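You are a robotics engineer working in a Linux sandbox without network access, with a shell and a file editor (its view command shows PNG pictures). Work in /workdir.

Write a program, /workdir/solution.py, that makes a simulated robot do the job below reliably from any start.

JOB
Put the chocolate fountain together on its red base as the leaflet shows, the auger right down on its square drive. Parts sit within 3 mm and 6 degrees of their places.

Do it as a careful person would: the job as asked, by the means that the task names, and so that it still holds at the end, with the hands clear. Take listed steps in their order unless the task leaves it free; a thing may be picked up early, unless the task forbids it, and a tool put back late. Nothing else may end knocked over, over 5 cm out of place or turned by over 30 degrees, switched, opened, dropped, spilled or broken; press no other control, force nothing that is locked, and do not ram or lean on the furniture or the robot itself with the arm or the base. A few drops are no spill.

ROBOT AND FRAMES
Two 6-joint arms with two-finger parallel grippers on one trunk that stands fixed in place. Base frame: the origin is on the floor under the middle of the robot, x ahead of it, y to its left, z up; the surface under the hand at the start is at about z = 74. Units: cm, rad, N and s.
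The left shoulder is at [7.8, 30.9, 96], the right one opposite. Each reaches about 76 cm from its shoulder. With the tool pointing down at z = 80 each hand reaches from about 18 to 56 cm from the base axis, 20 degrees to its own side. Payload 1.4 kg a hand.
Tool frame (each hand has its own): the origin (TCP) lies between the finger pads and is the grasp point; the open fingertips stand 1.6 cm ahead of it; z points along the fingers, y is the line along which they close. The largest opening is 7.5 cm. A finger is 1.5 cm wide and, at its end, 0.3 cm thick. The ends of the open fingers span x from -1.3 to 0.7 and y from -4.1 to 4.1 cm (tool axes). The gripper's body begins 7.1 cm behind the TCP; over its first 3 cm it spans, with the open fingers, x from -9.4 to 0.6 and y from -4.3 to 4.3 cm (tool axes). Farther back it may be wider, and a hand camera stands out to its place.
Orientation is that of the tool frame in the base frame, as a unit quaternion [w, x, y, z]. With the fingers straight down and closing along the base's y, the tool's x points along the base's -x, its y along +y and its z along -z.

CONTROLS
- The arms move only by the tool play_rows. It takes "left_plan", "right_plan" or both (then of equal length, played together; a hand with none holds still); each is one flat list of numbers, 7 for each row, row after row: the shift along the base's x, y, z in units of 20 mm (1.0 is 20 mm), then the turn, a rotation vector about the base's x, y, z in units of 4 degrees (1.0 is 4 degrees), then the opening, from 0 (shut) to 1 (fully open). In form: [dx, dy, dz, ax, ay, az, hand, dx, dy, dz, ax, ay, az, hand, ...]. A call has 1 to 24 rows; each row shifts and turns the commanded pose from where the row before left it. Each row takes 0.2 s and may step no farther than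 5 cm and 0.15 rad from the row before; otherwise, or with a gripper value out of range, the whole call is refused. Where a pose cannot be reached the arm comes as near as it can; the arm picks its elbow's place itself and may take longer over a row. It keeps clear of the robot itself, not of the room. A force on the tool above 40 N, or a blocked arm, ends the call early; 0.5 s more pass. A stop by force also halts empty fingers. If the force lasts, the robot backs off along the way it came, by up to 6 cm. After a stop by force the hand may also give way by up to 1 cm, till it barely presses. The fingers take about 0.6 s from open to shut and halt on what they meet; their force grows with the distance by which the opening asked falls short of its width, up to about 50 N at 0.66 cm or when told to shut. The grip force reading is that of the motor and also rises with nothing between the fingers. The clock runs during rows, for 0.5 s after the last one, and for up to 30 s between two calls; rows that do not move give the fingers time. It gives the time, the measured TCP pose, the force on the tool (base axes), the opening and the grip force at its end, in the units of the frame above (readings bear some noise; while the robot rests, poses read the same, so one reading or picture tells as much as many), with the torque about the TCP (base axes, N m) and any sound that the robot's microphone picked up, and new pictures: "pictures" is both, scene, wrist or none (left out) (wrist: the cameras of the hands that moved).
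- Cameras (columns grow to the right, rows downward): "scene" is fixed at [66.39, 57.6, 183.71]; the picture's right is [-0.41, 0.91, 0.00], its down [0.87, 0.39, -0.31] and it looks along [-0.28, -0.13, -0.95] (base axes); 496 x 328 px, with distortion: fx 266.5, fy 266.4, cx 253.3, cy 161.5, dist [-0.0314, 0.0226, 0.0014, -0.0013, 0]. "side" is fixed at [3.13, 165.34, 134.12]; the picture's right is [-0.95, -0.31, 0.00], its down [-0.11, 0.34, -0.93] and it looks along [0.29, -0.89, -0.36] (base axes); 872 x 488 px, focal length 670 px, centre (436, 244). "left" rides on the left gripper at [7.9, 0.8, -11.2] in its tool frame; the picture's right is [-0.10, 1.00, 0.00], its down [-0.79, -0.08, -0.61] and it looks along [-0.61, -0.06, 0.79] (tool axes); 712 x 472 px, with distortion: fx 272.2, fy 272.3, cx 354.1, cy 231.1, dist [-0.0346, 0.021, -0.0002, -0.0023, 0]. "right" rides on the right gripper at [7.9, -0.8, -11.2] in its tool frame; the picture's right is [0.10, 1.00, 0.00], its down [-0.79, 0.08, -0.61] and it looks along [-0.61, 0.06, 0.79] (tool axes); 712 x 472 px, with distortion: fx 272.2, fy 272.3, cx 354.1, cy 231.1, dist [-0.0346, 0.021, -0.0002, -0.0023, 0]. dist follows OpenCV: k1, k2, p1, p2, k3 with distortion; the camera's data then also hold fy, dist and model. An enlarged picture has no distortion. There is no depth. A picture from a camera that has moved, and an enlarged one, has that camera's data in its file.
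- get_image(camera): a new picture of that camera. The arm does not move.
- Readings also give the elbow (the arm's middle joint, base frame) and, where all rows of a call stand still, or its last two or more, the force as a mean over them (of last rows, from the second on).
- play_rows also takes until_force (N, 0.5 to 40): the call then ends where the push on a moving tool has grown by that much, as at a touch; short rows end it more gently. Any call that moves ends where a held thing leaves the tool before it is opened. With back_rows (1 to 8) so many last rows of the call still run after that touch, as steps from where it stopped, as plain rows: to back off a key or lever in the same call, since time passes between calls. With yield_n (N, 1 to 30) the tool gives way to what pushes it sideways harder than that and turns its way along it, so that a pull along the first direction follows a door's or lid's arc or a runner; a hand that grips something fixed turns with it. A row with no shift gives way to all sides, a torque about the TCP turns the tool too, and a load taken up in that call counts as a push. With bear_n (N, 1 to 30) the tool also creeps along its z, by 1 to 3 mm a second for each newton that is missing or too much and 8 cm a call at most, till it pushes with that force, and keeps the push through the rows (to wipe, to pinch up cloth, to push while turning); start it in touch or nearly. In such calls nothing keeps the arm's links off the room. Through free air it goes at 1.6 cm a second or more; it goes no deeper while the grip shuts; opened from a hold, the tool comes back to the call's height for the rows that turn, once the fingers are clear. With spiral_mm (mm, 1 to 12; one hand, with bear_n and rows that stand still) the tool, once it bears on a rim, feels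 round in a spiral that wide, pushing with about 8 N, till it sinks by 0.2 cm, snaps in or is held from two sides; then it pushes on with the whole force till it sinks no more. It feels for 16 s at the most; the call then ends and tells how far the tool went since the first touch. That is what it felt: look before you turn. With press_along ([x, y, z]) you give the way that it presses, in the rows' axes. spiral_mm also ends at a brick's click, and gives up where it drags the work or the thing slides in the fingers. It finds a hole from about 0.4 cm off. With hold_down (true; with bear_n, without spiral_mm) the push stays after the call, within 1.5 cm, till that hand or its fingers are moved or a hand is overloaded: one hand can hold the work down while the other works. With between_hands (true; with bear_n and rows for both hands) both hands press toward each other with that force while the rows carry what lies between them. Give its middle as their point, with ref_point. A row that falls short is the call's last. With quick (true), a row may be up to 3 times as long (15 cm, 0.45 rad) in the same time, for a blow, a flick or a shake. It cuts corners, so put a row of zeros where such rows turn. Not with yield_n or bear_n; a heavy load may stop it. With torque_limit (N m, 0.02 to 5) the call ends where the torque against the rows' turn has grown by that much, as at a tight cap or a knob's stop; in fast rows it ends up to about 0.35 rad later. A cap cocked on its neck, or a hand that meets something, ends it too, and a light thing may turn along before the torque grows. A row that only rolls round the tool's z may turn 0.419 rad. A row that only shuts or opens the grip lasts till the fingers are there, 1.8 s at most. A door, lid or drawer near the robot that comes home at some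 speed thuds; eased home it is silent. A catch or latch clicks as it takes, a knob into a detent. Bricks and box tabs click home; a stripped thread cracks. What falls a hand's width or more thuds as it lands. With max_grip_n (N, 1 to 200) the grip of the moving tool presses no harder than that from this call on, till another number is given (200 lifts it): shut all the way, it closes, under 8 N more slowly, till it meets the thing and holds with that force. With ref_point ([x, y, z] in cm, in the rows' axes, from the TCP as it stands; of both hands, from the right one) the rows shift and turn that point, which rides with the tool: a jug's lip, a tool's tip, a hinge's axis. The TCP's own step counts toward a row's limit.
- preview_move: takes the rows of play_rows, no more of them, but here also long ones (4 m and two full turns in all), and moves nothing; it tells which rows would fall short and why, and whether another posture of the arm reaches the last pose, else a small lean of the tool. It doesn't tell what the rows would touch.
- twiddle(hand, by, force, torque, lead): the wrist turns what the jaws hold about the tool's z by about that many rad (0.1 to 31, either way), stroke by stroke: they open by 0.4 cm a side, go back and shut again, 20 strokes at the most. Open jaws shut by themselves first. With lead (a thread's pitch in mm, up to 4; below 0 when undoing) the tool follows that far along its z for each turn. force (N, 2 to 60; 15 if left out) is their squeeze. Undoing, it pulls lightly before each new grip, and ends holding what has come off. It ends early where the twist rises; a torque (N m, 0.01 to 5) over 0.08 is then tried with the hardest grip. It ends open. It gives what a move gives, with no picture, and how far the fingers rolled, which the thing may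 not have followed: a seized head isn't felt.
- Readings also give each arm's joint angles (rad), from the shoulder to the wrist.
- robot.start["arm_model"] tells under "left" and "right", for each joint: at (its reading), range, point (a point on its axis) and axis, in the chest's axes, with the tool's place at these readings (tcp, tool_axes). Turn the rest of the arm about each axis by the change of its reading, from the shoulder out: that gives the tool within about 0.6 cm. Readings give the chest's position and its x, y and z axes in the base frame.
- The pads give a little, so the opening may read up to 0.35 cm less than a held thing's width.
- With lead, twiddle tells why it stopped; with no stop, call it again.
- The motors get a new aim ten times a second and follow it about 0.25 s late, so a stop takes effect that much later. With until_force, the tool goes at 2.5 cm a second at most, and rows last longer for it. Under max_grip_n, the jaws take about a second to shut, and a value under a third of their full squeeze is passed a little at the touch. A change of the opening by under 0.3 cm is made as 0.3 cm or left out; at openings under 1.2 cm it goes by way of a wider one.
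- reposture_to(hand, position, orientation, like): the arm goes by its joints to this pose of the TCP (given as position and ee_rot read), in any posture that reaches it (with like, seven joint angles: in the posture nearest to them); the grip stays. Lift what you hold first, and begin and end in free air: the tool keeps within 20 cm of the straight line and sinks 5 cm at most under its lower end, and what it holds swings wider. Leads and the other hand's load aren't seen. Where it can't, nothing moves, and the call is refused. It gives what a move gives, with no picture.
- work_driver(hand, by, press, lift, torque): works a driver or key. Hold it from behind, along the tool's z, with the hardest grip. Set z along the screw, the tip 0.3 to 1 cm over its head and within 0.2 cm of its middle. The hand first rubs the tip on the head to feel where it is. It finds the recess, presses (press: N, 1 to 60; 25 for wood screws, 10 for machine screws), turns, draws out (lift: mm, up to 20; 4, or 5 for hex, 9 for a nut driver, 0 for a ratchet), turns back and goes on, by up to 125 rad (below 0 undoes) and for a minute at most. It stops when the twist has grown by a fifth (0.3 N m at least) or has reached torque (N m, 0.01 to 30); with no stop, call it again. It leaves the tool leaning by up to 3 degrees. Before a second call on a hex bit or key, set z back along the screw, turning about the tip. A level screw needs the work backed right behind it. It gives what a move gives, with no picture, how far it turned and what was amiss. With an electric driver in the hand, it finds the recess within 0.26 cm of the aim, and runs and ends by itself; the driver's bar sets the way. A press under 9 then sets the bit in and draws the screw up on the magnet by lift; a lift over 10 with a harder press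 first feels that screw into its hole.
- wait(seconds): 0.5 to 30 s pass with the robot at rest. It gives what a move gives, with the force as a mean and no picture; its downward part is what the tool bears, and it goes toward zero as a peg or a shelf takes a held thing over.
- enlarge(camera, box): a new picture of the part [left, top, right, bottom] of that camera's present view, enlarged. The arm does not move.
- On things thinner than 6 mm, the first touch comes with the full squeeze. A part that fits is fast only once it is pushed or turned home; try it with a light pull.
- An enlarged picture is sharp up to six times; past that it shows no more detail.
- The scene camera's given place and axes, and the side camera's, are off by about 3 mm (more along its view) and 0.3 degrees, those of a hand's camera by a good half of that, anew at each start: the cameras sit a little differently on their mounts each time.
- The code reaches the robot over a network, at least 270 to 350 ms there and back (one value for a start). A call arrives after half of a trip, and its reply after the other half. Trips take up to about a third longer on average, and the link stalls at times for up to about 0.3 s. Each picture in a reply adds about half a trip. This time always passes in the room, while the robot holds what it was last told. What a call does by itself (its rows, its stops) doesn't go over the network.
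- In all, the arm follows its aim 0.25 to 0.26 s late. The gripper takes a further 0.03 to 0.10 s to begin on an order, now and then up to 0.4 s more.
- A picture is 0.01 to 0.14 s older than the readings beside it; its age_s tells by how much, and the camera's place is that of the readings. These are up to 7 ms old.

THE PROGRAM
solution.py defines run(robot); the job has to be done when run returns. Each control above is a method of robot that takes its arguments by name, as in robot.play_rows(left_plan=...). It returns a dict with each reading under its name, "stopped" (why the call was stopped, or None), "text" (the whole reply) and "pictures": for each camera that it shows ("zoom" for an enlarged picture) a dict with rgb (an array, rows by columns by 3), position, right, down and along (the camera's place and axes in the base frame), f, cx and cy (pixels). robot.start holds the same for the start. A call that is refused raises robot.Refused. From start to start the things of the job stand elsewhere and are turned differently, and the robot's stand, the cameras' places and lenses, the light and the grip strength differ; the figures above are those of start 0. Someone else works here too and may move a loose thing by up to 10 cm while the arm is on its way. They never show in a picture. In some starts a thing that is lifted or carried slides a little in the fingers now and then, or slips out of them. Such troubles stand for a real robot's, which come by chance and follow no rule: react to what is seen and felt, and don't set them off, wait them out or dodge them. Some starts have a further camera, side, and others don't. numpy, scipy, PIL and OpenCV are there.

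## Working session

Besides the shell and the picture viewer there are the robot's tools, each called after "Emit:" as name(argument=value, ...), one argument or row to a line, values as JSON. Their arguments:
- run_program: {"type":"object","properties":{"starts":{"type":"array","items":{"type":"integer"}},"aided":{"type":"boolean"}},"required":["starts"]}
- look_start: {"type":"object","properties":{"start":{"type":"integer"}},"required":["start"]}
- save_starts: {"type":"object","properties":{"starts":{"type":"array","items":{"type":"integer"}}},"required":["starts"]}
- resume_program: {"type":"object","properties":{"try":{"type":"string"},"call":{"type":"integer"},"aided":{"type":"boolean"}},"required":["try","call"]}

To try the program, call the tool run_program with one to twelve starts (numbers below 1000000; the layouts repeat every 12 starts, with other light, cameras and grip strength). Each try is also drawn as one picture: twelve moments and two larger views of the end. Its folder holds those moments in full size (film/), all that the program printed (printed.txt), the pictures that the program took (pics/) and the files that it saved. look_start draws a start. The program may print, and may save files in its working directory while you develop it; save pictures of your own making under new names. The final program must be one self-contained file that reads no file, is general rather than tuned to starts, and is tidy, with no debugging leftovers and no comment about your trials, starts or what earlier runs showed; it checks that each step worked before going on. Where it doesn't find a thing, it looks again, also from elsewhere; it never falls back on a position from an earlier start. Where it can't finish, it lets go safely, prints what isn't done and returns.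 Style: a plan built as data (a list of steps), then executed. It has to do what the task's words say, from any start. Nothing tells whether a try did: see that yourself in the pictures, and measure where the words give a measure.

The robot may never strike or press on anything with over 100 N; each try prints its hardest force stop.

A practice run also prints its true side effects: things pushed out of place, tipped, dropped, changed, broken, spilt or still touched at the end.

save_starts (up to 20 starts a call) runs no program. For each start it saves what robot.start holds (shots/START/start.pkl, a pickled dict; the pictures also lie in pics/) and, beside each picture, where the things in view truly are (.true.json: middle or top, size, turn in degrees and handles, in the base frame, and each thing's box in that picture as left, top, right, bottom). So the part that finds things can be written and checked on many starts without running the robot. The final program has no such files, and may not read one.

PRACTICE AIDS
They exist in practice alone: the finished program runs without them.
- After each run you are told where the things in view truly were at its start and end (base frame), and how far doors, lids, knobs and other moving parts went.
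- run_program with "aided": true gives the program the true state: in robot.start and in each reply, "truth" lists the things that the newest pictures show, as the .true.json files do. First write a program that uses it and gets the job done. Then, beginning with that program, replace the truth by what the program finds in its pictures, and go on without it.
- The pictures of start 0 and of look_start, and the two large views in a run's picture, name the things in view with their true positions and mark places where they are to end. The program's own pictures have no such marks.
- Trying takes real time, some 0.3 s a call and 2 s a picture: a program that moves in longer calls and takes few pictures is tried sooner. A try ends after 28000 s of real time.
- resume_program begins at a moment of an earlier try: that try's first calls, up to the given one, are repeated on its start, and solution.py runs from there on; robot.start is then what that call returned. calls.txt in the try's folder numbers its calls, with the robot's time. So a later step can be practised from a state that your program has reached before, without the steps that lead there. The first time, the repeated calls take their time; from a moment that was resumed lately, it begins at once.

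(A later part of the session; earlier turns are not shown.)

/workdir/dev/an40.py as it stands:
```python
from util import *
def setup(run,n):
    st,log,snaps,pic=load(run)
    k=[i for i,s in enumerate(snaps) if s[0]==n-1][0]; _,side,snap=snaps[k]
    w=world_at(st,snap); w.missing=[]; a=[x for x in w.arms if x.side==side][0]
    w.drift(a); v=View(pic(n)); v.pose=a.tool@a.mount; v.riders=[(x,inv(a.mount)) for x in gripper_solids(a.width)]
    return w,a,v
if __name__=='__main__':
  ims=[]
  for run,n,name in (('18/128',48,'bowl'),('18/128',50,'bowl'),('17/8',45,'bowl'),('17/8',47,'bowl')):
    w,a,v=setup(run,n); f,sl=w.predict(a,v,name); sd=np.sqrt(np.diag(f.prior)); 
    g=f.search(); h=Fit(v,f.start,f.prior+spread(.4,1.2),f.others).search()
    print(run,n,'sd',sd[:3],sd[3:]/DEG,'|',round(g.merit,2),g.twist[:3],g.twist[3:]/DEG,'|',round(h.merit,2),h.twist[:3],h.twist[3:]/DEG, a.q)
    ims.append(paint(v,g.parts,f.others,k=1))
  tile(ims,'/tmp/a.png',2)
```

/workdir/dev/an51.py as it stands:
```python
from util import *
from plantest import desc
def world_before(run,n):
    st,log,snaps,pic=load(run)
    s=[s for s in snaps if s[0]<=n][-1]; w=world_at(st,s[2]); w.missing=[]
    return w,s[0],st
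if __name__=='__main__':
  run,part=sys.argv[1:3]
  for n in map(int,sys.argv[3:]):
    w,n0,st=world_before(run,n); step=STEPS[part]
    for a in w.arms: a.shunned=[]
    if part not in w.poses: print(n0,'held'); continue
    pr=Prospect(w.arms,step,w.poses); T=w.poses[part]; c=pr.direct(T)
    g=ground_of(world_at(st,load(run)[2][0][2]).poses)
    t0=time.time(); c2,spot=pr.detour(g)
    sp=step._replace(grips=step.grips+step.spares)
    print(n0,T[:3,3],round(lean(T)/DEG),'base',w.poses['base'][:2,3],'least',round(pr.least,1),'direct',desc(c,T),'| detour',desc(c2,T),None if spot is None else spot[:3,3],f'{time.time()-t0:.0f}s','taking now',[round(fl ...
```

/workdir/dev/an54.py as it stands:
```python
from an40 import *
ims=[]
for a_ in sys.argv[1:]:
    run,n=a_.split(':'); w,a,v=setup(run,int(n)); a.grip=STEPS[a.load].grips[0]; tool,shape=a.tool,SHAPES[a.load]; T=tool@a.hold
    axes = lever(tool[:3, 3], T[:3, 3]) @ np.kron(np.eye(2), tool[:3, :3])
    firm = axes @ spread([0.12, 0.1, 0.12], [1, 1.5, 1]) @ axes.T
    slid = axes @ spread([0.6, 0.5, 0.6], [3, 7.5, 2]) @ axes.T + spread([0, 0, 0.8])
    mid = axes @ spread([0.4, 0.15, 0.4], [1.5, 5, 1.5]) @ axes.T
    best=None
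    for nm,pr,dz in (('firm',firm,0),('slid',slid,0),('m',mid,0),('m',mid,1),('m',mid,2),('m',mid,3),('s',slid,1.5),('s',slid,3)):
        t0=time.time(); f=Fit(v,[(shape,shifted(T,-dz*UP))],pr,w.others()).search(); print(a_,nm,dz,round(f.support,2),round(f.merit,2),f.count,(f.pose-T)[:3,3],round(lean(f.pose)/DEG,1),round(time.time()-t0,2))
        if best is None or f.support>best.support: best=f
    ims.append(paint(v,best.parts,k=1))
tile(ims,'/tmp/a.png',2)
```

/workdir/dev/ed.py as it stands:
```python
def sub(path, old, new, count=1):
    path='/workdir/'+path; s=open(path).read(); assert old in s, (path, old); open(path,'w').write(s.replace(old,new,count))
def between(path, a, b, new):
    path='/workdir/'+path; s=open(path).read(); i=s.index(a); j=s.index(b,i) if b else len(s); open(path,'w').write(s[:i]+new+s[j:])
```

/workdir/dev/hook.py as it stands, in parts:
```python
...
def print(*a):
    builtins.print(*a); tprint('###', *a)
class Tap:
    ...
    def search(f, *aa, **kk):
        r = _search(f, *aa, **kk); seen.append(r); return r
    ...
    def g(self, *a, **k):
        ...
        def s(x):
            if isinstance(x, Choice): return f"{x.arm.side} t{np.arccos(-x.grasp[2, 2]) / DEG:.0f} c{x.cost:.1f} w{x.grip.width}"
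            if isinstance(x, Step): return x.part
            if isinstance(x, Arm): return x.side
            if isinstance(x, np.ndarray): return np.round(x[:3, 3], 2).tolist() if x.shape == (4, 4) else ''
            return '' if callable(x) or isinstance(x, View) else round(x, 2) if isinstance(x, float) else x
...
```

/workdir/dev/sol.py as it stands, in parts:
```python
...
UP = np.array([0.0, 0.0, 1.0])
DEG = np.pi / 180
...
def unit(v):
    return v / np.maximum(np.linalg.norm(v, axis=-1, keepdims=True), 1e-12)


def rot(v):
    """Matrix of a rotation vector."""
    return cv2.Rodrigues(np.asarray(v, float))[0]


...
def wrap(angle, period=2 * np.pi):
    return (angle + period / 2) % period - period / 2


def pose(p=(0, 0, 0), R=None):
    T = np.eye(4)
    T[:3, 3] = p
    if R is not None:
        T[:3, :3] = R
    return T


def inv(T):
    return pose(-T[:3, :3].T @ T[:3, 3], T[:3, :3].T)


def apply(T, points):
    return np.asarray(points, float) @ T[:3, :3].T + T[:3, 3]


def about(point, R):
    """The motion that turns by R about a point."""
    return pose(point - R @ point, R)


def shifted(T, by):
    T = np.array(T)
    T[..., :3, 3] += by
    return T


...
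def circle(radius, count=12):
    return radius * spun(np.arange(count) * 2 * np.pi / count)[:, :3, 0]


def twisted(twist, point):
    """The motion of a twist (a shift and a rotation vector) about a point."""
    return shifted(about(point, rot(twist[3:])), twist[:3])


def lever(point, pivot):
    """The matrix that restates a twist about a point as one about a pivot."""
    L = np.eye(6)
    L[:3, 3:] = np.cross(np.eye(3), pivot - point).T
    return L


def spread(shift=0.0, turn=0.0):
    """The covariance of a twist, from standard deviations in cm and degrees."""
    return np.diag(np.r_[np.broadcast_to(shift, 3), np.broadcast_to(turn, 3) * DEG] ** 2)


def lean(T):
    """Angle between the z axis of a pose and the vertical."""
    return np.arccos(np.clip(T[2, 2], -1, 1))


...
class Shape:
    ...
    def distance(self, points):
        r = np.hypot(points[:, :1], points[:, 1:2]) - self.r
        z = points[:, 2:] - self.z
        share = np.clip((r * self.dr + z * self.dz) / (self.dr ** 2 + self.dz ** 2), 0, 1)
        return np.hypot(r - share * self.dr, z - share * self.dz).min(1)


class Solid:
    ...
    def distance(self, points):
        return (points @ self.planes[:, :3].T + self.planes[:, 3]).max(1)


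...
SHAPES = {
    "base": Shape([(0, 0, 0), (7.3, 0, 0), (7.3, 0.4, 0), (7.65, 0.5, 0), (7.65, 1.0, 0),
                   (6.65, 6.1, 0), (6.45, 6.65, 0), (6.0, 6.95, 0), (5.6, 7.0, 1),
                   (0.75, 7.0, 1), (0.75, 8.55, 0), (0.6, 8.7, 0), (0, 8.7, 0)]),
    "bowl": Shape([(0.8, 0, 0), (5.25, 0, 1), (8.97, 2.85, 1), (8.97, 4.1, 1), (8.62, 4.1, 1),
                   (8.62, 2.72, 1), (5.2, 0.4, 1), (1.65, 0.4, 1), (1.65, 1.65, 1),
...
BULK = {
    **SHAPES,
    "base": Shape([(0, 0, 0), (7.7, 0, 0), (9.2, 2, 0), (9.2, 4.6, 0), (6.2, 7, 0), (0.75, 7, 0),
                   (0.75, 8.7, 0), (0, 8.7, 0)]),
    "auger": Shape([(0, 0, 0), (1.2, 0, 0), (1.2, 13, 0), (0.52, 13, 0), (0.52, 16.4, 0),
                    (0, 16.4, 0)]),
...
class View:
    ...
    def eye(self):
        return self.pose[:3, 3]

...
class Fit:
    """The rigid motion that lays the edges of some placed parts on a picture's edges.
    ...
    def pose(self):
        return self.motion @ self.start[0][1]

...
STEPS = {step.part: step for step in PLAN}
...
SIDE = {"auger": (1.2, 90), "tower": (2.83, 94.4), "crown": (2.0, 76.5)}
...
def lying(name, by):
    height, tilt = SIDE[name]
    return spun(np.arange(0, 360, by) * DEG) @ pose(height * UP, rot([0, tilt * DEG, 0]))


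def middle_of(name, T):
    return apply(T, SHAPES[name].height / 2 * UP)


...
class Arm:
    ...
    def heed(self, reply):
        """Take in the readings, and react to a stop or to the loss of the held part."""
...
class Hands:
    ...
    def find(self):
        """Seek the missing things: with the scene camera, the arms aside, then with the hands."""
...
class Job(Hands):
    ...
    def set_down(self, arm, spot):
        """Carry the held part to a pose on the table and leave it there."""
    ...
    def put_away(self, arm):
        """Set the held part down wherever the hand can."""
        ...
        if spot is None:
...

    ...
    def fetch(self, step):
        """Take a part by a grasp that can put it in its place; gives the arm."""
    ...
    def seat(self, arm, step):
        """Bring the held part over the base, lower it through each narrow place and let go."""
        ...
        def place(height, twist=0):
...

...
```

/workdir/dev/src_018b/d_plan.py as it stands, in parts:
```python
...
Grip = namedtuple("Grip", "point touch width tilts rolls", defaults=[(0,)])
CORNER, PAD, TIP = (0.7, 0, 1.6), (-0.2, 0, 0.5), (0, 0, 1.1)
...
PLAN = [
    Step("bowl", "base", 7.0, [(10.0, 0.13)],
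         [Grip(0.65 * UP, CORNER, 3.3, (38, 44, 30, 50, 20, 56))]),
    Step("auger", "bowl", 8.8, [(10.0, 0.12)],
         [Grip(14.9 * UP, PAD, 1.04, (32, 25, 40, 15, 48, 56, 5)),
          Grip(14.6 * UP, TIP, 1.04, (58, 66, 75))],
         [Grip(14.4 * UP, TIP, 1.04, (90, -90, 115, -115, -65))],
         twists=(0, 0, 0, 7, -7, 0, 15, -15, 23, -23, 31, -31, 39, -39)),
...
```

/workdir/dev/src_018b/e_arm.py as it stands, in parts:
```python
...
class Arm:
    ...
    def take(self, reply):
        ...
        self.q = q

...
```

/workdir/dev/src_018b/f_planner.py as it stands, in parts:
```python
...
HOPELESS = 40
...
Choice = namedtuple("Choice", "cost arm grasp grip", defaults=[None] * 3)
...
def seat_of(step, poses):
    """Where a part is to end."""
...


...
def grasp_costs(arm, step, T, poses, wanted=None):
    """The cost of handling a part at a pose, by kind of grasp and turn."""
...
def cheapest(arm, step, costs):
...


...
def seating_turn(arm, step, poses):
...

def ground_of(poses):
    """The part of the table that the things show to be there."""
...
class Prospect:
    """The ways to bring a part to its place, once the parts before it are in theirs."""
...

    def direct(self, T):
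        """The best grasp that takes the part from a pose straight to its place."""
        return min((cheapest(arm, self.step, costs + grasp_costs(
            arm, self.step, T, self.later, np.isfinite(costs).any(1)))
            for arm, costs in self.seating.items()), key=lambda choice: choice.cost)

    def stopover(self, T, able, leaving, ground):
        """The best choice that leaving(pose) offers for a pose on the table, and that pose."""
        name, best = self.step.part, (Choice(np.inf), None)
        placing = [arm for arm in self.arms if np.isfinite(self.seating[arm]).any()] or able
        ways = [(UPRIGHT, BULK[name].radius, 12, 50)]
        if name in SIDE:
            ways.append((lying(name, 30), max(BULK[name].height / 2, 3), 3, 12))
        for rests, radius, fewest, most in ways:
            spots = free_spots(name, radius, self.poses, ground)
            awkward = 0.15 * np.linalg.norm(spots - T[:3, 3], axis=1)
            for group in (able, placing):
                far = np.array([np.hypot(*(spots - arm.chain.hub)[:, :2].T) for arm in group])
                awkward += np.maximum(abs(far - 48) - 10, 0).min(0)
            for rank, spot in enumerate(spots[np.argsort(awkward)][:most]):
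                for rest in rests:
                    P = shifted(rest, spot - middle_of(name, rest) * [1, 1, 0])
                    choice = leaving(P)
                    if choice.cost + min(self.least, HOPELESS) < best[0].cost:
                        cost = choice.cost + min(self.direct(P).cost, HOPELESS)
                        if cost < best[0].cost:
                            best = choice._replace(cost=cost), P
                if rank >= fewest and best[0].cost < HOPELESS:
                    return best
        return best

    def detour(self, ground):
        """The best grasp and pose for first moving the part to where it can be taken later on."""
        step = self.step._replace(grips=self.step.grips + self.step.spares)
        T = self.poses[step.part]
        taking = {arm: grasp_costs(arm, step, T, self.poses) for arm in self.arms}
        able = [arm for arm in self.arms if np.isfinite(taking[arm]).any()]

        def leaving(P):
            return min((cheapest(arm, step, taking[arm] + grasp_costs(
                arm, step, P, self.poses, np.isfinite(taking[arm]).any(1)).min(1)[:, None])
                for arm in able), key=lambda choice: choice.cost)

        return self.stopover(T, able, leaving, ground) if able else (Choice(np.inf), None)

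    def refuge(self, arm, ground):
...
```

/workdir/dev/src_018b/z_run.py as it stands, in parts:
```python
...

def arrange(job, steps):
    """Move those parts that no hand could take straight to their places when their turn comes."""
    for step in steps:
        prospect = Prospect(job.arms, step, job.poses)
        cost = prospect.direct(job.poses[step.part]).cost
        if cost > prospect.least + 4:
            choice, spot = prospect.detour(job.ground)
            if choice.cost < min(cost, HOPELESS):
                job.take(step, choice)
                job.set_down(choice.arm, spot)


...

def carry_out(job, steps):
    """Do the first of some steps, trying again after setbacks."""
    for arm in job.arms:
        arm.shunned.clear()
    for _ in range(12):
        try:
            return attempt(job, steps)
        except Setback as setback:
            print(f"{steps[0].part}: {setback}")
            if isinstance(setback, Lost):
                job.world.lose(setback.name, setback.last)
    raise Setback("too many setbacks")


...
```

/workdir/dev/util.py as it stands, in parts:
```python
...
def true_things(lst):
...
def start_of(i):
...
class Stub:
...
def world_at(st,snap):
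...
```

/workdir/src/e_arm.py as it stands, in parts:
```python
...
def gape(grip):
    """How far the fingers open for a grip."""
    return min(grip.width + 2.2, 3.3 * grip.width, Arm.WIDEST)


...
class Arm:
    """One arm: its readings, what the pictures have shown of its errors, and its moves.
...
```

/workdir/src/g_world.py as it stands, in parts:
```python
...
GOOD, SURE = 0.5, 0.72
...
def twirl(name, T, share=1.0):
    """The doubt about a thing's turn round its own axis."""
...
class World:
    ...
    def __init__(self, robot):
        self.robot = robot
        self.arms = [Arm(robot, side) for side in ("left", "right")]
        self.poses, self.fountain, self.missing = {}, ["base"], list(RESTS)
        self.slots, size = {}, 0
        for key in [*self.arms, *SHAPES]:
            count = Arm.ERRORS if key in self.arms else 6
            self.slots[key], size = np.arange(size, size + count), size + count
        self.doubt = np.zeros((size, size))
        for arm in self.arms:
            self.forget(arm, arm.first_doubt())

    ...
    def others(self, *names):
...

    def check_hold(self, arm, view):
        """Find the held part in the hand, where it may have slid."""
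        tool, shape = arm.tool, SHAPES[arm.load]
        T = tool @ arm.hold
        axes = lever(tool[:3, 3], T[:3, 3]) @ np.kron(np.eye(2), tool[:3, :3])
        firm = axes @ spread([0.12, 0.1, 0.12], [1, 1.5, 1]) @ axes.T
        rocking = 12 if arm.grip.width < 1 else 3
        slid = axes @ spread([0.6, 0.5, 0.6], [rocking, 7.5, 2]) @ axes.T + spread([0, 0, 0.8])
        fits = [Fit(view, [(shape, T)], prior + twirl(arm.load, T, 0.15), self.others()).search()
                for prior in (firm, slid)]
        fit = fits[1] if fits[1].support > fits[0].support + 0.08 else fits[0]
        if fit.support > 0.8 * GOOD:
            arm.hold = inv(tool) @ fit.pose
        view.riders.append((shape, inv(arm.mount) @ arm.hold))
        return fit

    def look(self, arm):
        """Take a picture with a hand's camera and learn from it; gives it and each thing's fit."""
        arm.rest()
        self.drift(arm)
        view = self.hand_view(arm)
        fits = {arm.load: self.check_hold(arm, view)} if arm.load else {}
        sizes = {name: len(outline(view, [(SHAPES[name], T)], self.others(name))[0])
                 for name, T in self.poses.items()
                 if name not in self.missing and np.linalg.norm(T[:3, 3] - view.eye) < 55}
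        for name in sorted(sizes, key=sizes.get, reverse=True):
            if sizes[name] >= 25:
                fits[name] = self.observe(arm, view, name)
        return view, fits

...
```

```bash
cd /workdir/dev; python3 - <<'E'
from ed import *
sub('an40.py','''    k=[i for i,s in enumerate(snaps) if s[0]==n-1][0]; _,side,snap=snaps[k]
    w=world_at(st,snap); w.missing=[]; a=[x for x in w.arms if x.side==side][0]
''','''    n0,side,snap=[s for s in snaps if s[0]<n][-1]
    w=world_at(st,snap); w.missing=[]; a=[x for x in w.arms if x.side==side][0]
    if a.load: a.grip=STEPS[a.load].grips[0]._replace(width=min(a.width,STEPS[a.load].grips[0].width))
    for i in range(n0,n-1): a.heed(log[i][2])
''')
E
python3 an54.py 19/46:200 19/46:203 19/46:215 18/25:53
```

```text
Traceback (most recent call last):
  File "<stdin>", line 2, in <module>
  File "/workdir/dev/ed.py", line 2, in sub
    path='/workdir/'+path; s=open(path).read(); assert old in s, (path, old); open(path,'w').write(s.replace(old,new,count))
                             ~~~~^^^^^^
FileNotFoundError: [Errno 2] No such file or directory: '/workdir/an40.py'
Traceback (most recent call last):
  File "/workdir/dev/an54.py", line 4, in <module>
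    run,n=a_.split(':'); w,a,v=setup(run,int(n)); a.grip=STEPS[a.load].grips[0]; tool,shape=a.tool,SHAPES[a.load]; T=tool@a.hold
                               ~~~~~^^^^^^^^^^^^
  File "/workdir/dev/an40.py", line 4, in setup
    k=[i for i,s in enumerate(snaps) if s[0]==n-1][0]; _,side,snap=snaps[k]
      ~~~~~~~~~~~~~~~~~~~~~~~~~~~~~~~~~~~~~~~~~~~~^^^
IndexError: list index out of range
```

View /tmp/a.png

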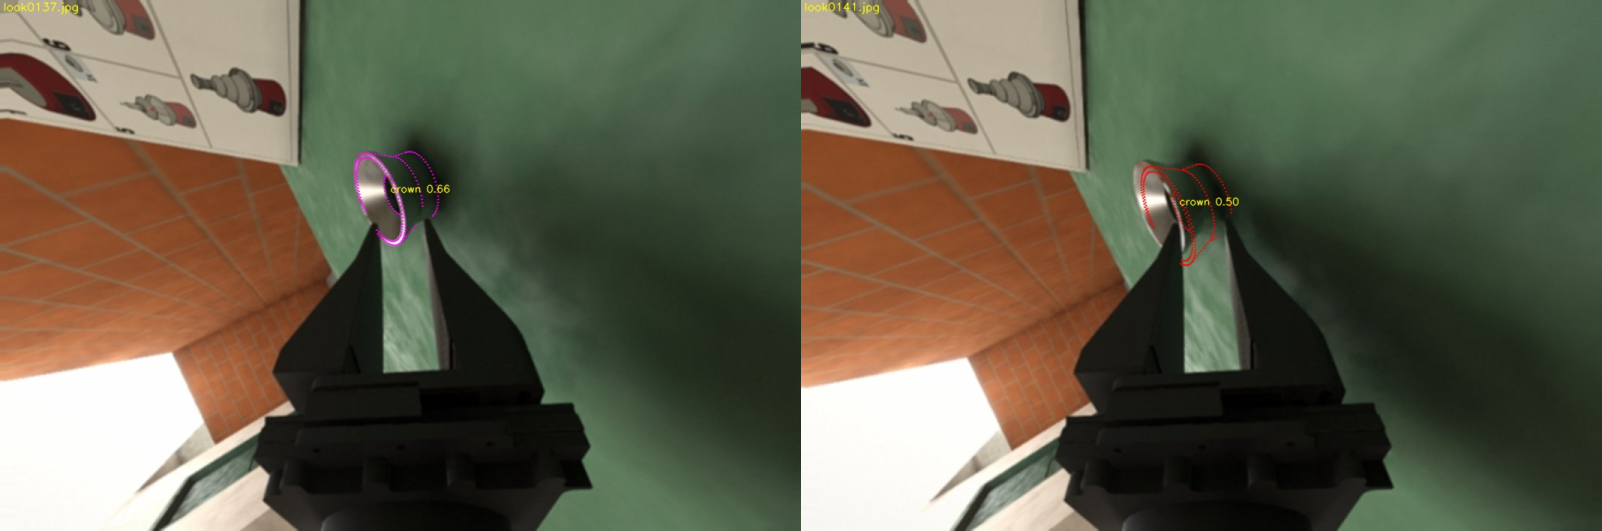

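```bash
cd /workdir/dev; python3 - <<'E'
from ed import *
sub('dev/an40.py','''    k=[i for i,s in enumerate(snaps) if s[0]==n-1][0]; _,side,snap=snaps[k]
    w=world_at(st,snap); w.missing=[]; a=[x for x in w.arms if x.side==side][0]
''','''    n0,side,snap=[s for s in snaps if s[0]<n][-1]
    w=world_at(st,snap); w.missing=[]; a=[x for x in w.arms if x.side==side][0]
    if a.load: a.grip=STEPS[a.load].grips[0]._replace(width=min(a.width,STEPS[a.load].grips[0].width))
    for i in range(n0,n-1): a.heed(log[i][2])
''')
E
python3 an54.py 19/46:200 19/46:203 19/46:215 18/25:53
```

```text
19/46:200 firm 0 0.36 0.34 292 [-0.21 -0.01 -0.17] 2.1 0.16
19/46:200 slid 0 0.41 0.38 282 [ 3.08 -0.86  1.33] 16.3 0.23
19/46:200 m 0 0.46 0.43 280 [ 0.51 -0.19  0.78] 2.8 0.15
19/46:200 m 1 0.52 0.49 311 [-0.82  0.48 -1.79] 3.8 0.16
19/46:200 m 2 0.72 0.71 334 [-1.01  0.49 -1.81] 3.0 0.16
19/46:200 m 3 0.72 0.68 334 [-1.    0.49 -1.81] 3.0 0.16
19/46:200 s 1.5 0.51 0.51 311 [-0.8   0.47 -1.79] 3.7 0.27
19/46:200 s 3 0.72 0.71 335 [-1.    0.49 -1.81] 3.0 0.27
19/46:203 firm 0 0.33 0.31 294 [-0.06 -0.12 -0.14] 1.1 0.16
19/46:203 slid 0 0.46 0.43 282 [ 3.13 -1.17  1.32] 16.8 0.26
19/46:203 m 0 0.47 0.42 413 [ 1.68 -0.31 -1.44] 7.9 0.17
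19/46:203 m 1 0.65 0.63 329 [-0.83  0.51 -1.78] 3.3 0.2
19/46:203 m 2 0.52 0.51 326 [ 0.5   0.07 -1.77] 3.0 0.2
19/46:203 m 3 0.78 0.74 335 [-0.89  0.55 -1.82] 2.7 0.17
19/46:203 s 1.5 0.5 0.5 308 [-0.21  0.32 -1.66] 4.7 0.29
19/46:203 s 3 0.78 0.77 335 [-0.9   0.55 -1.82] 2.7 0.26
19/46:215 firm 0 0.31 0.3 253 [ 0.12  0.04 -0.15] 1.3 0.14
19/46:215 slid 0 0.55 0.53 256 [-3.22  0.08 -0.54] 15.3 0.25
19/46:215 m 0 0.39 0.38 285 [-1.39  0.07 -0.4 ] 3.6 0.16
19/46:215 m 1 0.34 0.32 292 [-1.13  0.2  -0.86] 6.4 0.17
19/46:215 m 2 0.4 0.36 254 [-1.11  0.02 -1.  ] 7.0 0.26
19/46:215 m 3 0.37 0.35 345 [-2.75  0.36 -3.16] 11.4 0.27
19/46:215 s 1.5 0.53 0.51 264 [-3.22  0.08 -0.54] 15.3 0.26
19/46:215 s 3 0.33 0.29 235 [-0.76 -0.4  -0.06] 6.5 0.28
18/25:53 firm 0 0.42 0.41 508 [ 0.13 -0.03  0.08] 1.7 0.24
18/25:53 slid 0 0.38 0.38 536 [ 0.23 -0.24  0.03] 1.4 0.32
18/25:53 m 0 0.35 0.34 425 [0.24 0.35 0.32] 5.1 0.29
18/25:53 m 1 0.38 0.35 552 [-0.14 -0.38  0.07] 1.6 0.31
18/25:53 m 2 0.32 0.28 543 [-0.21  0.3  -0.99] 5.1 0.29
18/25:53 m 3 0.29 0.23 572 [ 0.36 -0.12 -1.52] 2.7 0.29
18/25:53 s 1.5 0.42 0.41 528 [ 0.23 -0.44 -0.01] 2.4 0.31
18/25:53 s 3 0.41 0.38 540 [ 0.22 -0.38 -0.04] 2.2 0.31
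```

```bash
cd /workdir; PYTHONPATH=dev python3 - <<'E'
from ed import *
between('src/g_world.py','    def check_hold(self, arm, view):','    def look(self, arm):','''    def check_hold(self, arm, view):
        """Find the held part in the hand, seeking ever farther if it seems to have slid."""
        tool, shape, T = arm.tool, SHAPES[arm.load], arm.held
        axes = lever(tool[:3, 3], T[:3, 3]) @ np.kron(np.eye(2), tool[:3, :3])
        rocking = 8 if arm.grip.width < 1 else 2
        firm, slid = (axes @ spread(*doubt) @ axes.T + twirl(arm.load, T, 0.15) for doubt in (
            ([0.12, 0.1, 0.12], [1, 1.5, 1]), ([0.4, 0.2, 0.4], [rocking, 5, 2])))
        best = Fit(view, [(shape, T)], firm, self.others()).search()
        for sunk in (0, 0, 1, 2, 3, 0, 0.5, 1.5, 2.5, 0, 1, 2):
            if best.support > SURE - 0.1:
                break
            nearby = self.chance.multivariate_normal(np.zeros(6), slid / 2)
            for start, prior in ((twisted(nearby, T[:3, 3]) @ shifted(T, -sunk * UP), slid),
                                 (None, firm)):
                start = best.pose if start is None else start
                fit = Fit(view, [(shape, start)], prior, self.others()).search()
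                if fit.support * min(1, fit.count / best.count) > best.support + 0.04:
                    best = fit
        if best.support > 0.8 * GOOD:
            arm.hold = inv(tool) @ best.pose
        view.riders.append((shape, inv(arm.mount) @ arm.hold))
        return best

''')
sub('src/g_world.py','''        self.robot = robot
        self.arms =''','''        self.robot, self.chance = robot, np.random.default_rng(0)
        self.arms =''')
E
python3 build.py dev/hook.py; cd dev; cat > holdtest.py <<'E'
from an40 import *
import an40,util,functools,re,collections
an40.load=functools.lru_cache(2)(util.load)
from multiprocessing import Pool
def one(run):
    r,s=run.split('/'); L=open('/workdir/runs/%03d_start%s/trace.txt'%(int(r),s)).read().split('\n'); rng=np.random.default_rng(int(s)); out=[]; by=collections.defaultdict(list)
    for a,b in zip(L,L[1:]):
        if b.startswith('      held') and a.startswith('  look'): by[b.split()[1]].append(int(a.split()[1]))
    for name,ns in by.items():
      for n in (ns[0],ns[len(ns)//2]):
        w,a,v=setup(run,n); t0=time.time(); f0=w.check_hold(a,v); t1=time.time()-t0; H=a.hold.copy(); v.riders.pop()
        if f0.support<.5: continue
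        for k in range(2):
            T=a.tool@H; d=rng.uniform(0,2.2); way=unit(-UP+rng.normal(size=3)*.5); way-=a.tool[:3,1]*(way@a.tool[:3,1])
            M=shifted(about(a.tool[:3,3],rot(a.tool[:3,1]*rng.normal()*5*DEG)@rot(rng.normal(size=3)*DEG)),-d*way)
            a.hold=inv(a.tool)@M@T; t0=time.time(); f=w.check_hold(a,v); v.riders.pop(); E=inv(H)@a.hold
            out.append((name,round(d,1),round(f0.support,2),round(f.support,2),round(float(np.linalg.norm(E[:3,3])),2),round(lean(E)/DEG,1),round(time.time()-t0,1),round(t1,1),run,n))
    return out
if __name__=='__main__':
    with Pool(2) as p: R=sum(p.map(one,sys.argv[1:]),[])
    for name in STEPS:
        r=[x for x in R if x[0]==name]; bad=[x[1:6]+x[8:] for x in r if x[4]>.3 or x[5]>2.5]
        print(name,len(r),'bad',len(bad),'t',np.mean([x[6] for x in r]).round(1),'t0',np.mean([x[7] for x in r]).round(1),[tuple(map(lambda z: float(z) if not isinstance(z,str) else z,b)) for b in bad[:5]])
    for run,n in (('19/46',200),('19/46',203),('18/25',53)):
        w,a,v=setup(run,n); T=a.held; f=w.check_hold(a,v); print(run,n,round(f.support,2),(f.pose-T)[:3,3],lean(f.pose)/DEG)
E
time OMP_NUM_THREADS=1 python3 holdtest.py 18/26 18/31 18/24 18/35
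```

```text
bowl 16 bad 1 t 1.4 t0 0.2 [(1.9, 0.71, 0.44, 0.49, 0.8, '18/35', 66.0)]
auger 16 bad 0 t 2.4 t0 2.3 []
tower 16 bad 1 t 0.4 t0 0.2 [(2.1, 0.75, 0.62, 0.09, 2.9, '18/31', 118.0)]
large 16 bad 1 t 0.8 t0 0.2 [(2.1, 0.79, 0.5, 0.96, 3.5, '18/26', 177.0)]
middle 16 bad 0 t 0.7 t0 0.1 []
small 16 bad 1 t 0.4 t0 0.1 [(1.8, 0.72, 0.62, 0.31, 2.4, '18/26', 317.0)]
crown 16 bad 1 t 0.2 t0 0.3 [(0.7, 0.66, 0.63, 0.5, 1.2, '18/31', 67.0)]
19/46 200 0.73 [-1.01  0.49 -1.81] 3.0028965302709802
19/46 203 0.78 [-0.92  0.56 -1.82] 2.826263213551356
18/25 53 0.7 [-0.01 -0.17 -0.06] 3.123039677733537
real	1m13.415s
user	2m12.666s
sys	0m0.539s
```

```bash
cd /workdir; PYTHONPATH=dev python3 - <<'E'
from ed import *
between('src/g_world.py','''        best = Fit(view, [(shape, T)], firm, self.others()).search()''','''        if best.support > 0.8 * GOOD:''','''        best = Fit(view, [(shape, T)], firm, self.others()).search()

        def better(start, prior):
            fit = Fit(view, [(shape, start)], prior, self.others()).search()
            gains = fit.support > best.support + 0.04 and fit.count > 0.7 * best.count
            return fit if gains else best

        for sunk in (0, 0, 1, 2, 3, 0, 0.5, 1.5, 2.5, 0, 1, 2):
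            if best.support < 0.65:
                nearby = twisted(self.chance.multivariate_normal(np.zeros(6), slid / 2), T[:3, 3])
                best = better(nearby @ shifted(T, -sunk * UP), slid)
                best = better(best.pose, firm)
''')
sub('src/f_planner.py','''    def stopover(self, T, able, leaving, ground):''','''    def worst(self, T):
        """The cost of that, should the part lie a little off from where it seems to."""
        return max(self.direct(shifted(T, way)).cost for way in circle(1.2, 5))

    def stopover(self, T, able, leaving, ground):''')
between('src/z_run.py','def arrange(job, steps):','def carry_out(','''def detours(job, steps):
    """The moves for parts that might not be taken straight to their places when their turn comes."""
    for step in steps:
        prospect, T = Prospect(job.arms, step, job.poses), job.poses[step.part]
        risk = prospect.worst(T)
        if risk > prospect.least + 6:
            choice, spot = prospect.detour(job.ground)
            if choice.cost < HOPELESS and (prospect.direct(T).cost == np.inf
                                           or max(choice.cost, prospect.worst(spot)) < risk):
                yield step, choice, spot


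def attempt(job, steps):
    """One go at the first of some steps, from whatever state the things are in."""
    step = steps[0]
    job.find()
    arm = next((arm for arm in job.arms if arm.load), None)
    if arm and (arm.load != step.part or seating_turn(arm, step, job.poses)[0] == np.inf
                or any(detours(job, steps[1:]))):
        job.put_away(arm)
    if not (arm and arm.load):
        for moved, choice, spot in detours(job, steps):
            job.take(moved, choice)
            job.set_down(choice.arm, spot)
        arm = job.fetch(step)
    job.seat(arm, step)


''')
sub('src/e_arm.py','min(grip.width + 2.2, 3.3 * grip.width, Arm.WIDEST)','min(grip.width + 2.2, max(3.3 * grip.width, 1.8), Arm.WIDEST)')
sub('src/d_plan.py','''         [Grip(14.4 * UP, TIP, 1.04, (90, -90, 115, -115, -65))],''','''         [Grip(14.4 * UP, TIP, 1.04, (90, -90, 115, -115, -65)),
          *(Grip(z * UP, TIP, 2.2, (90, -90, 60, -60, 120, -120)) for z in (11, 7.5, 4))],''')
E
python3 build.py dev/hook.py; cd dev; cat > plantest.py <<'E'
from util import *
import sys
def layout(i):
    s=start_of(i); P=true_things(s['truth'])
    if 'tower' not in P: P['tower']=pose([33.1,-24.3,76.2],rot([0,0,-72*DEG])@rot([0,94.4*DEG,0]))@pose([0,0,-7.7])
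    return s,P
def desc(c,T):
    if c.arm is None or c.cost==np.inf: return 'NONE'
    G=T@c.grasp; b=np.arctan2(*(G[:2,3]-c.arm.chain.hub[:2])[::-1])
    return f"{c.arm.side[0]} t{np.arccos(-c.grasp[2,2])/DEG:.0f} w{c.grip.width} h{wrap(np.arctan2(-G[0,1],G[1,1])-b)/DEG:.0f} c{c.cost:.1f}"
class J: pass
def simulate(s,P,first=0,last=7,ground=None,event=None):
    j=J(); j.arms=[Arm(Stub(s),x) for x in('left','right')]; j.ground=ground or ground_of(P); j.poses=P; out=[]; ok=True
    for k,step in list(enumerate(PLAN))[first:last]:
        for rep in range(2):
            for st,c,spot in detours(j,PLAN[k:last] if not event else PLAN[k:last][:7 if k<2 else 2]):
                out.append(f"[stage {st.part} {desc(c,P[st.part])} -> {spot[:2,3].round()} lean {lean(spot)/DEG:.0f}]"); P[st.part]=spot
            if not (event and rep==0 and event(step.part,P,out)): break
        c=Prospect(j.arms,step,P).direct(P[step.part]); ok&=c.cost<np.inf
        out.append(f"{step.part}: {desc(c,P[step.part])}")
        P[step.part]=seat_of(step,P)
        if not ok: break
    return ok,out
def one(i):
    t0=time.time(); s,P=layout(i); ok,out=simulate(s,P)
    return f'{i} {time.time()-t0:.0f}s '+' | '.join(out)
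if __name__=='__main__':
    from multiprocessing import Pool
    with Pool(2) as p:
        for r in p.imap(one,map(int,sys.argv[1:])): print(r,flush=True)
E
time OMP_NUM_THREADS=1 python3 plantest.py 0 1 2 3 4 5 6 7 8 9 10 11
```

```text
0 3s [stage crown l t38 w0.65 h-101 c7.9 -> [53. 39.] lean 0] | bowl: l t38 w3.3 h-2 c1.5 | auger: l t32 w1.04 h21 c0.5 | tower: l t45 w3.8 h45 c1.1 | large: l t54 w5.1 h54 c1.7 | middle: l t45 w4.6 h-2 c0.8 | small: l t45 w4.1 h19 c0.8 | crown: l t42 w5.4 h-1 c0.3
1 5s [stage tower l t45 w3.8 h33 c1.4 -> [44. 66.] lean 0] | [stage crown l t22 w5.4 h-5 c1.7 -> [47. 15.] lean 0] | bowl: l t38 w3.3 h-0 c1.5 | auger: l t32 w1.04 h-3 c0.4 | tower: l t45 w3.8 h-4 c0.6 | large: l t54 w5.1 h-22 c1.1 | middle: l t45 w4.6 h12 c0.8 | small: l t45 w4.1 h-26 c0.9 | crown: l t42 w5.4 h0 c0.3
2 4s [stage crown l t44 w0.65 h-102 c9.5 -> [50. -6.] lean 0] | bowl: l t38 w3.3 h2 c1.6 | auger: l t32 w1.04 h0 c0.5 | tower: l t45 w3.8 h5 c0.7 | large: r t54 w5.1 h-19 c0.9 | middle: l t45 w4.6 h5 c0.9 | small: r t52 w4.1 h6 c1.2 | crown: r t48 w5.4 h11 c0.8
3 4s [stage crown l t44 w0.65 h88 c9.4 -> [53. 24.] lean 0] | bowl: l t38 w3.3 h1 c1.7 | auger: l t32 w1.04 h3 c0.9 | tower: l t51 w3.8 h0 c1.0 | large: r t54 w5.1 h-3 c1.0 | middle: r t52 w4.6 h-40 c1.8 | small: r t52 w4.1 h0 c1.2 | crown: l t42 w5.4 h-3 c0.4
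4 3s bowl: l t38 w3.3 h-3 c1.5 | auger: l t32 w1.04 h-51 c0.8 | tower: l t45 w3.8 h-39 c1.1 | large: l t54 w5.1 h74 c2.1 | middle: l t45 w4.6 h1 c0.8 | small: l t45 w4.1 h-43 c1.2 | crown: l t48 w5.4 h-3 c0.9
5 5s [stage crown r t48 w5.4 h57 c3.5 -> [41. -9.] lean 0] | bowl: l t38 w3.3 h-0 c1.6 | auger: l t32 w1.04 h-0 c0.8 | tower: l t51 w3.8 h0 c1.0 | large: r t54 w5.1 h-8 c0.9 | middle: l t45 w4.6 h4 c0.9 | small: l t56 w4.1 h-20 c2.0 | crown: l t42 w5.4 h-2 c0.4
6 4s [stage crown l t50 w0.65 h-90 c11.4 -> [56. -6.] lean 0] | bowl: l t38 w3.3 h3 c1.7 | auger: l t32 w1.04 h2 c0.6 | tower: l t45 w3.8 h2 c0.8 | large: r t54 w5.1 h-9 c1.1 | middle: l t45 w4.6 h4 c0.9 | small: r t52 w4.1 h4 c1.6 | crown: l t42 w5.4 h36 c1.0
7 4s [stage crown l t60 w0.65 h-75 c13.0 -> [42. -4.] lean 76] | bowl: l t38 w3.3 h-0 c1.6 | auger: l t32 w1.04 h-1 c0.7 | tower: l t45 w3.8 h-3 c0.8 | large: l t54 w5.1 h2 c0.8 | middle: l t52 w4.6 h-4 c1.2 | small: r t56 w4.1 h-4 c1.9 | crown: r t54 w5.4 h111 c2.1
8 4s [stage crown l t60 w0.65 h-80 c13.1 -> [53. 24.] lean 0] | bowl: l t38 w3.3 h5 c1.6 | auger: l t32 w1.04 h-4 c0.5 | tower: r t57 w3.8 h-78 c1.8 | large: r t54 w5.1 h4 c0.8 | middle: l t45 w4.6 h-13 c0.8 | small: r t60 w4.1 h-4 c2.1 | crown: l t42 w5.4 h-33 c0.6
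9 3s [stage crown l t38 w0.65 h-106 c8.2 -> [47. 66.] lean 0] | bowl: l t38 w3.3 h-3 c1.6 | auger: l t32 w1.04 h-5 c0.4 | tower: l t45 w3.8 h-37 c1.1 | large: l t54 w5.1 h36 c1.1 | middle: l t45 w4.6 h-3 c0.8 | small: l t45 w4.1 h36 c1.2 | crown: l t42 w5.4 h-11 c0.4
10 4s [stage crown l t38 w0.65 h105 c8.1 -> [50. 24.] lean 0] | bowl: l t38 w3.3 h-2 c1.6 | auger: l t32 w1.04 h1 c0.8 | tower: l t51 w3.8 h-2 c1.0 | large: r t54 w5.1 h-4 c0.9 | middle: l t52 w4.6 h0 c1.3 | small: r t52 w4.1 h20 c1.4 | crown: l t42 w5.4 h-2 c0.4
11 5s [stage crown r t44 w0.65 h-111 c9.8 -> [41. -6.] lean 0] | bowl: l t44 w3.3 h-1 c1.9 | auger: l t40 w1.04 h1 c1.0 | tower: l t51 w3.8 h-1 c1.1 | large: r t54 w5.1 h-5 c1.0 | middle: l t52 w4.6 h3 c1.2 | small: r t52 w4.1 h4 c1.4 | crown: l t42 w5.4 h-4 c0.4
real	0m26.246s
user	0m47.946s
sys	0m0.310s
```

```bash
cd /workdir; PYTHONPATH=dev python3 - <<'E'
from ed import *
between('src/f_planner.py','    def direct(self, T):','        """The best choice that leaving','''    def direct(self, T, error=0):
        """The best grasp that takes the part from a pose straight to its place."""
        things = {name: shifted(P, error) for name, P in self.later.items()}
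        return min((cheapest(arm, self.step, costs + grasp_costs(
            arm, self.step, shifted(T, error), things, np.isfinite(costs).any(1)))
            for arm, costs in self.seating.items()), key=lambda choice: choice.cost)

    def worst(self, T):
        """The cost of that, should the robot stand a little off from where it seems to."""
        return max(self.direct(T, error).cost for error in circle(1.5, 5))

    def stopover(self, T, able, leaving, ground, may_lie=True):
''')
sub('src/f_planner.py','''        if name in SIDE:
''','''        if name in SIDE and may_lie:
''')
sub('src/f_planner.py','    def detour(self, ground):','    def detour(self, ground, due):')
sub('src/f_planner.py','''        return self.stopover(T, able, leaving, ground) if able else (Choice(np.inf), None)
''','''        if not able:
            return Choice(np.inf), None
        return self.stopover(T, able, leaving, ground, may_lie=due or lean(T) > 0.5)
''')
sub('src/z_run.py','prospect.detour(job.ground)','prospect.detour(job.ground, due=step is steps[0])')
sub('dev/an51.py','pr.detour(g)','pr.detour(g,False)')
sub('dev/an51.py',"'least',round(pr.least,1)","'worst',round(pr.worst(T),1)")
E
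python3 build.py dev/hook.py; cd dev; OMP_NUM_THREADS=1 python3 plantest.py 0 1 2 3 4 5 6 7 8 9 10 11 | sed 's/ | \(auger\|large\|middle\): [^|]*//g'; python3 an51.py 19/46 crown 25 30 45 80
```

```text
0 4s [stage crown l t38 w0.65 h-101 c7.9 -> [53. 39.] lean 0] | bowl: l t38 w3.3 h-2 c1.5| tower: l t45 w3.8 h45 c1.1| middle: l t45 w4.6 h-2 c0.8 | small: l t45 w4.1 h19 c0.8 | crown: l t42 w5.4 h-1 c0.3
1 3s bowl: l t38 w3.3 h-0 c1.5| tower: l t45 w3.8 h33 c1.9| middle: l t45 w4.6 h12 c0.8 | small: l t45 w4.1 h-26 c0.9 | crown: l t48 w5.4 h85 c2.9
2 5s [stage crown l t44 w0.65 h-102 c9.5 -> [50. -6.] lean 0] | bowl: l t38 w3.3 h2 c1.6| tower: l t45 w3.8 h5 c0.7| middle: l t45 w4.6 h5 c0.9 | small: r t52 w4.1 h6 c1.2 | crown: r t48 w5.4 h11 c0.8
3 4s [stage crown l t44 w0.65 h88 c9.4 -> [53. 24.] lean 0] | bowl: l t38 w3.3 h1 c1.7| tower: l t51 w3.8 h0 c1.0| middle: r t52 w4.6 h-40 c1.8 | small: r t52 w4.1 h0 c1.2 | crown: l t42 w5.4 h-3 c0.4
4 3s bowl: l t38 w3.3 h-3 c1.5| tower: l t45 w3.8 h-39 c1.1| middle: l t45 w4.6 h1 c0.8 | small: l t45 w4.1 h-43 c1.2 | crown: l t48 w5.4 h-3 c0.9
5 4s bowl: l t38 w3.3 h-0 c1.6| tower: l t51 w3.8 h0 c1.0| middle: l t45 w4.6 h4 c0.9 | small: l t56 w4.1 h-20 c2.0 | crown: r t48 w5.4 h57 c3.2
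6 4s [stage crown l t50 w0.65 h-90 c11.4 -> [56. -6.] lean 0] | bowl: l t38 w3.3 h3 c1.7| tower: l t45 w3.8 h2 c0.8| middle: l t45 w4.6 h4 c0.9 | small: r t52 w4.1 h4 c1.6 | crown: l t42 w5.4 h36 c1.0
7 5s bowl: l t38 w3.3 h-0 c1.6 | [stage crown l t50 w0.65 h-96 c9.9 -> [62. 33.] lean 0]| tower: l t45 w3.8 h-3 c0.8| middle: l t52 w4.6 h-4 c1.2 | small: r t56 w4.1 h-4 c1.9 | crown: l t42 w5.4 h-3 c0.4
8 4s [stage crown l t60 w0.65 h-80 c13.1 -> [53. 24.] lean 0] | bowl: l t38 w3.3 h5 c1.6| tower: r t57 w3.8 h-78 c1.8| middle: l t45 w4.6 h-13 c0.8 | small: r t60 w4.1 h-4 c2.1 | crown: l t42 w5.4 h-33 c0.6
9 4s [stage crown l t38 w0.65 h-106 c8.2 -> [47. 66.] lean 0] | bowl: l t38 w3.3 h-3 c1.6| tower: l t45 w3.8 h-37 c1.1| middle: l t45 w4.6 h-3 c0.8 | small: l t45 w4.1 h36 c1.2 | crown: l t42 w5.4 h-11 c0.4
10 4s [stage crown l t38 w0.65 h105 c8.1 -> [50. 24.] lean 0] | bowl: l t38 w3.3 h-2 c1.6| tower: l t51 w3.8 h-2 c1.0| middle: l t52 w4.6 h0 c1.3 | small: r t52 w4.1 h20 c1.4 | crown: l t42 w5.4 h-2 c0.4
11 5s [stage crown r t44 w0.65 h-111 c9.8 -> [41. -6.] lean 0] | bowl: l t44 w3.3 h-1 c1.9| tower: l t51 w3.8 h-1 c1.1| middle: l t52 w4.6 h3 c1.2 | small: r t52 w4.1 h4 c1.4 | crown: l t42 w5.4 h-4 c0.4
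25 [72.84  8.26 73.99] 0 base [51.26  6.92] worst inf direct l t54 w5.4 h-12 c4.2 | detour l t54 w5.4 h-12 c4.9 [ 38. -12.  74.] 0s taking now [3.2, inf]
28 [72.94  8.31 73.99] 0 base [51.23  7.2 ] worst inf direct NONE | detour l t38 w0.65 h98 c8.2 [50. 24. 74.] 0s taking now [3.5, inf]
44 [73.04  8.31 73.99] 0 base [51.25  7.13] worst inf direct NONE | detour l t38 w0.65 h98 c8.5 [50. 24. 74.] 0s taking now [3.8, inf]
79 [73.01  8.31 73.99] 0 base [51.29  7.07] worst inf direct NONE | detour NONE None 0s taking now [inf, inf]
```

```bash
cd /workdir/dev; cat > mc.py <<'E'
from plantest import *
from multiprocessing import Pool
def clear_of(name,T,P):
    sh=SHAPES[name]; pts=apply(T,np.vstack([circle(r,24)+z*UP for r,z in zip(BULK[name].r,BULK[name].z)]+[circle(BULK[name].radius*.9,24)+z*UP for z in np.linspace(0,sh.height,6)*(name in SIDE)]) if name!='base' else np.vstack([circle(7.7,36)+z*UP for z in (0,1,3)]))
    return all((SHAPES[n] if n=='base' else BULK[n]).distance(apply(inv(Q),pts)).min()>.2 and np.hypot(*(middle_of(n,Q)-middle_of(name,T))[:2])>3 for n,Q in P.items() if n!=name and not (n=='board' and T[2,3]>74.5 and lean(T)<.5))
def case(arg):
    kind,name,seed=arg; rng=np.random.default_rng(seed); i=seed%12; s,P=layout(i); g=ground_of(P); info=[]
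    def event(part,P,out):
        if part!=('bowl' if name=='base' else name): return False
        T0=P[name]
        for _ in range(300):
            a=rng.uniform(0,2*np.pi); d=rng.uniform(3,10)*np.array([np.cos(a),np.sin(a),0])
            if kind=='move': T=shifted(T0,d); T[2,3]=T0[2,3] if lean(T0)>.5 else 74
            else:
                R=lying(name,5)[rng.integers(72)]; T=shifted(R,(middle_of(name,T0)+d-middle_of(name,R))*[1,1,0]+74*UP)
            if g.distance(middle_of(name,T)[None]*[1,1,0]+74*UP)[0]<1 and T[0,3]>17 and clear_of(name,T,P): break
        else: return False
        P[name]=T; out.append(f'<{name} -> {T[:3,3].round(1)} {T[:3,2].round(1)}>'); return True
    ok,out=simulate(s,P,ground=g,event=event,last=7 if name=='base' else list(STEPS).index(name)+1)
    return arg,ok,out
if __name__=='__main__':
    N=int(sys.argv[1]); cases=[(k,n,seed) for k,n in [a.split(':') for a in sys.argv[2:]] for seed in range(N)]; tally={}
    with Pool(2) as p:
        for arg,ok,out in p.imap(case,cases):
            t=tally.setdefault(arg[:2],[0,0]); t[0]+=1; t[1]+=not ok
            if not ok: print(arg,arg[2]%12,' | '.join(o for o in out if o[0] in '<[' or 'NONE' in o),flush=True)
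    print(tally)
E
time OMP_NUM_THREADS=1 python3 mc.py 24 move:base move:bowl move:auger move:tower move:large move:middle move:small move:crown fall:auger fall:tower fall:crown 2>&1 | cut -c1-260
```

```text
('move', 'base', 10) 10 [stage crown l t38 w0.65 h105 c8.1 -> [50. 24.] lean 0] | <base -> [55.7  5.4 74. ] [0. 0. 1.]> | small: NONE
('move', 'small', 5) 5 <small -> [66.6  8.2 74. ] [0. 0. 1.]> | small: NONE
('move', 'small', 17) 5 <small -> [73.9  5.3 74. ] [0. 0. 1.]> | small: NONE
('move', 'small', 22) 10 <small -> [61.  -0.5 74. ] [0. 0. 1.]> | small: NONE
('fall', 'auger', 2) 2 <auger -> [33.9 -8.8 75.2] [-0.9 -0.5  0. ]> | auger: NONE
('fall', 'auger', 4) 4 <auger -> [35.1  8.3 75.2] [0. 1. 0.]> | auger: NONE
('fall', 'auger', 14) 2 <auger -> [ 18.5 -17.2  75.2] [0.9 0.5 0. ]> | auger: NONE
('fall', 'auger', 17) 5 <auger -> [ 31.8 -14.4  75.2] [-1.  -0.1  0. ]> | auger: NONE
('fall', 'auger', 20) 8 <auger -> [ 35.2 -13.2  75.2] [-1.  -0.2  0. ]> | auger: NONE
('fall', 'tower', 0) 0 <tower -> [29.9 45.1 76.8] [-0.8  0.6 -0.1]> | tower: NONE
('fall', 'tower', 1) 1 <tower -> [29.6 38.8 76.8] [-0.8  0.6 -0.1]> | tower: NONE
('fall', 'tower', 6) 6 <tower -> [34.  15.3 76.8] [ 0.6 -0.8 -0.1]> | tower: NONE
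('fall', 'tower', 18) 6 <tower -> [36.4 16.6 76.8] [ 0.5 -0.9 -0.1]> | tower: NONE
('fall', 'tower', 21) 9 <tower -> [38.4 34.7 76.8] [ 0.2 -1.  -0.1]> | tower: NONE
('fall', 'crown', 9) 9 [stage crown l t38 w0.65 h-106 c8.2 -> [47. 66.] lean 0] | <crown -> [49.4 61.5 76. ] [0.7 0.6 0.2]> | crown: NONE
{('move', 'base'): [24, 1], ('move', 'bowl'): [24, 0], ('move', 'auger'): [24, 0], ('move', 'tower'): [24, 0], ('move', 'large'): [24, 0], ('move', 'middle'): [24, 0], ('move', 'small'): [24, 3], ('move', 'crown'): [24, 0], ('fall', 'auger'): [24, 5], ('fall',
real	4m18.175s
user	8m25.558s
sys	0m4.035s
```

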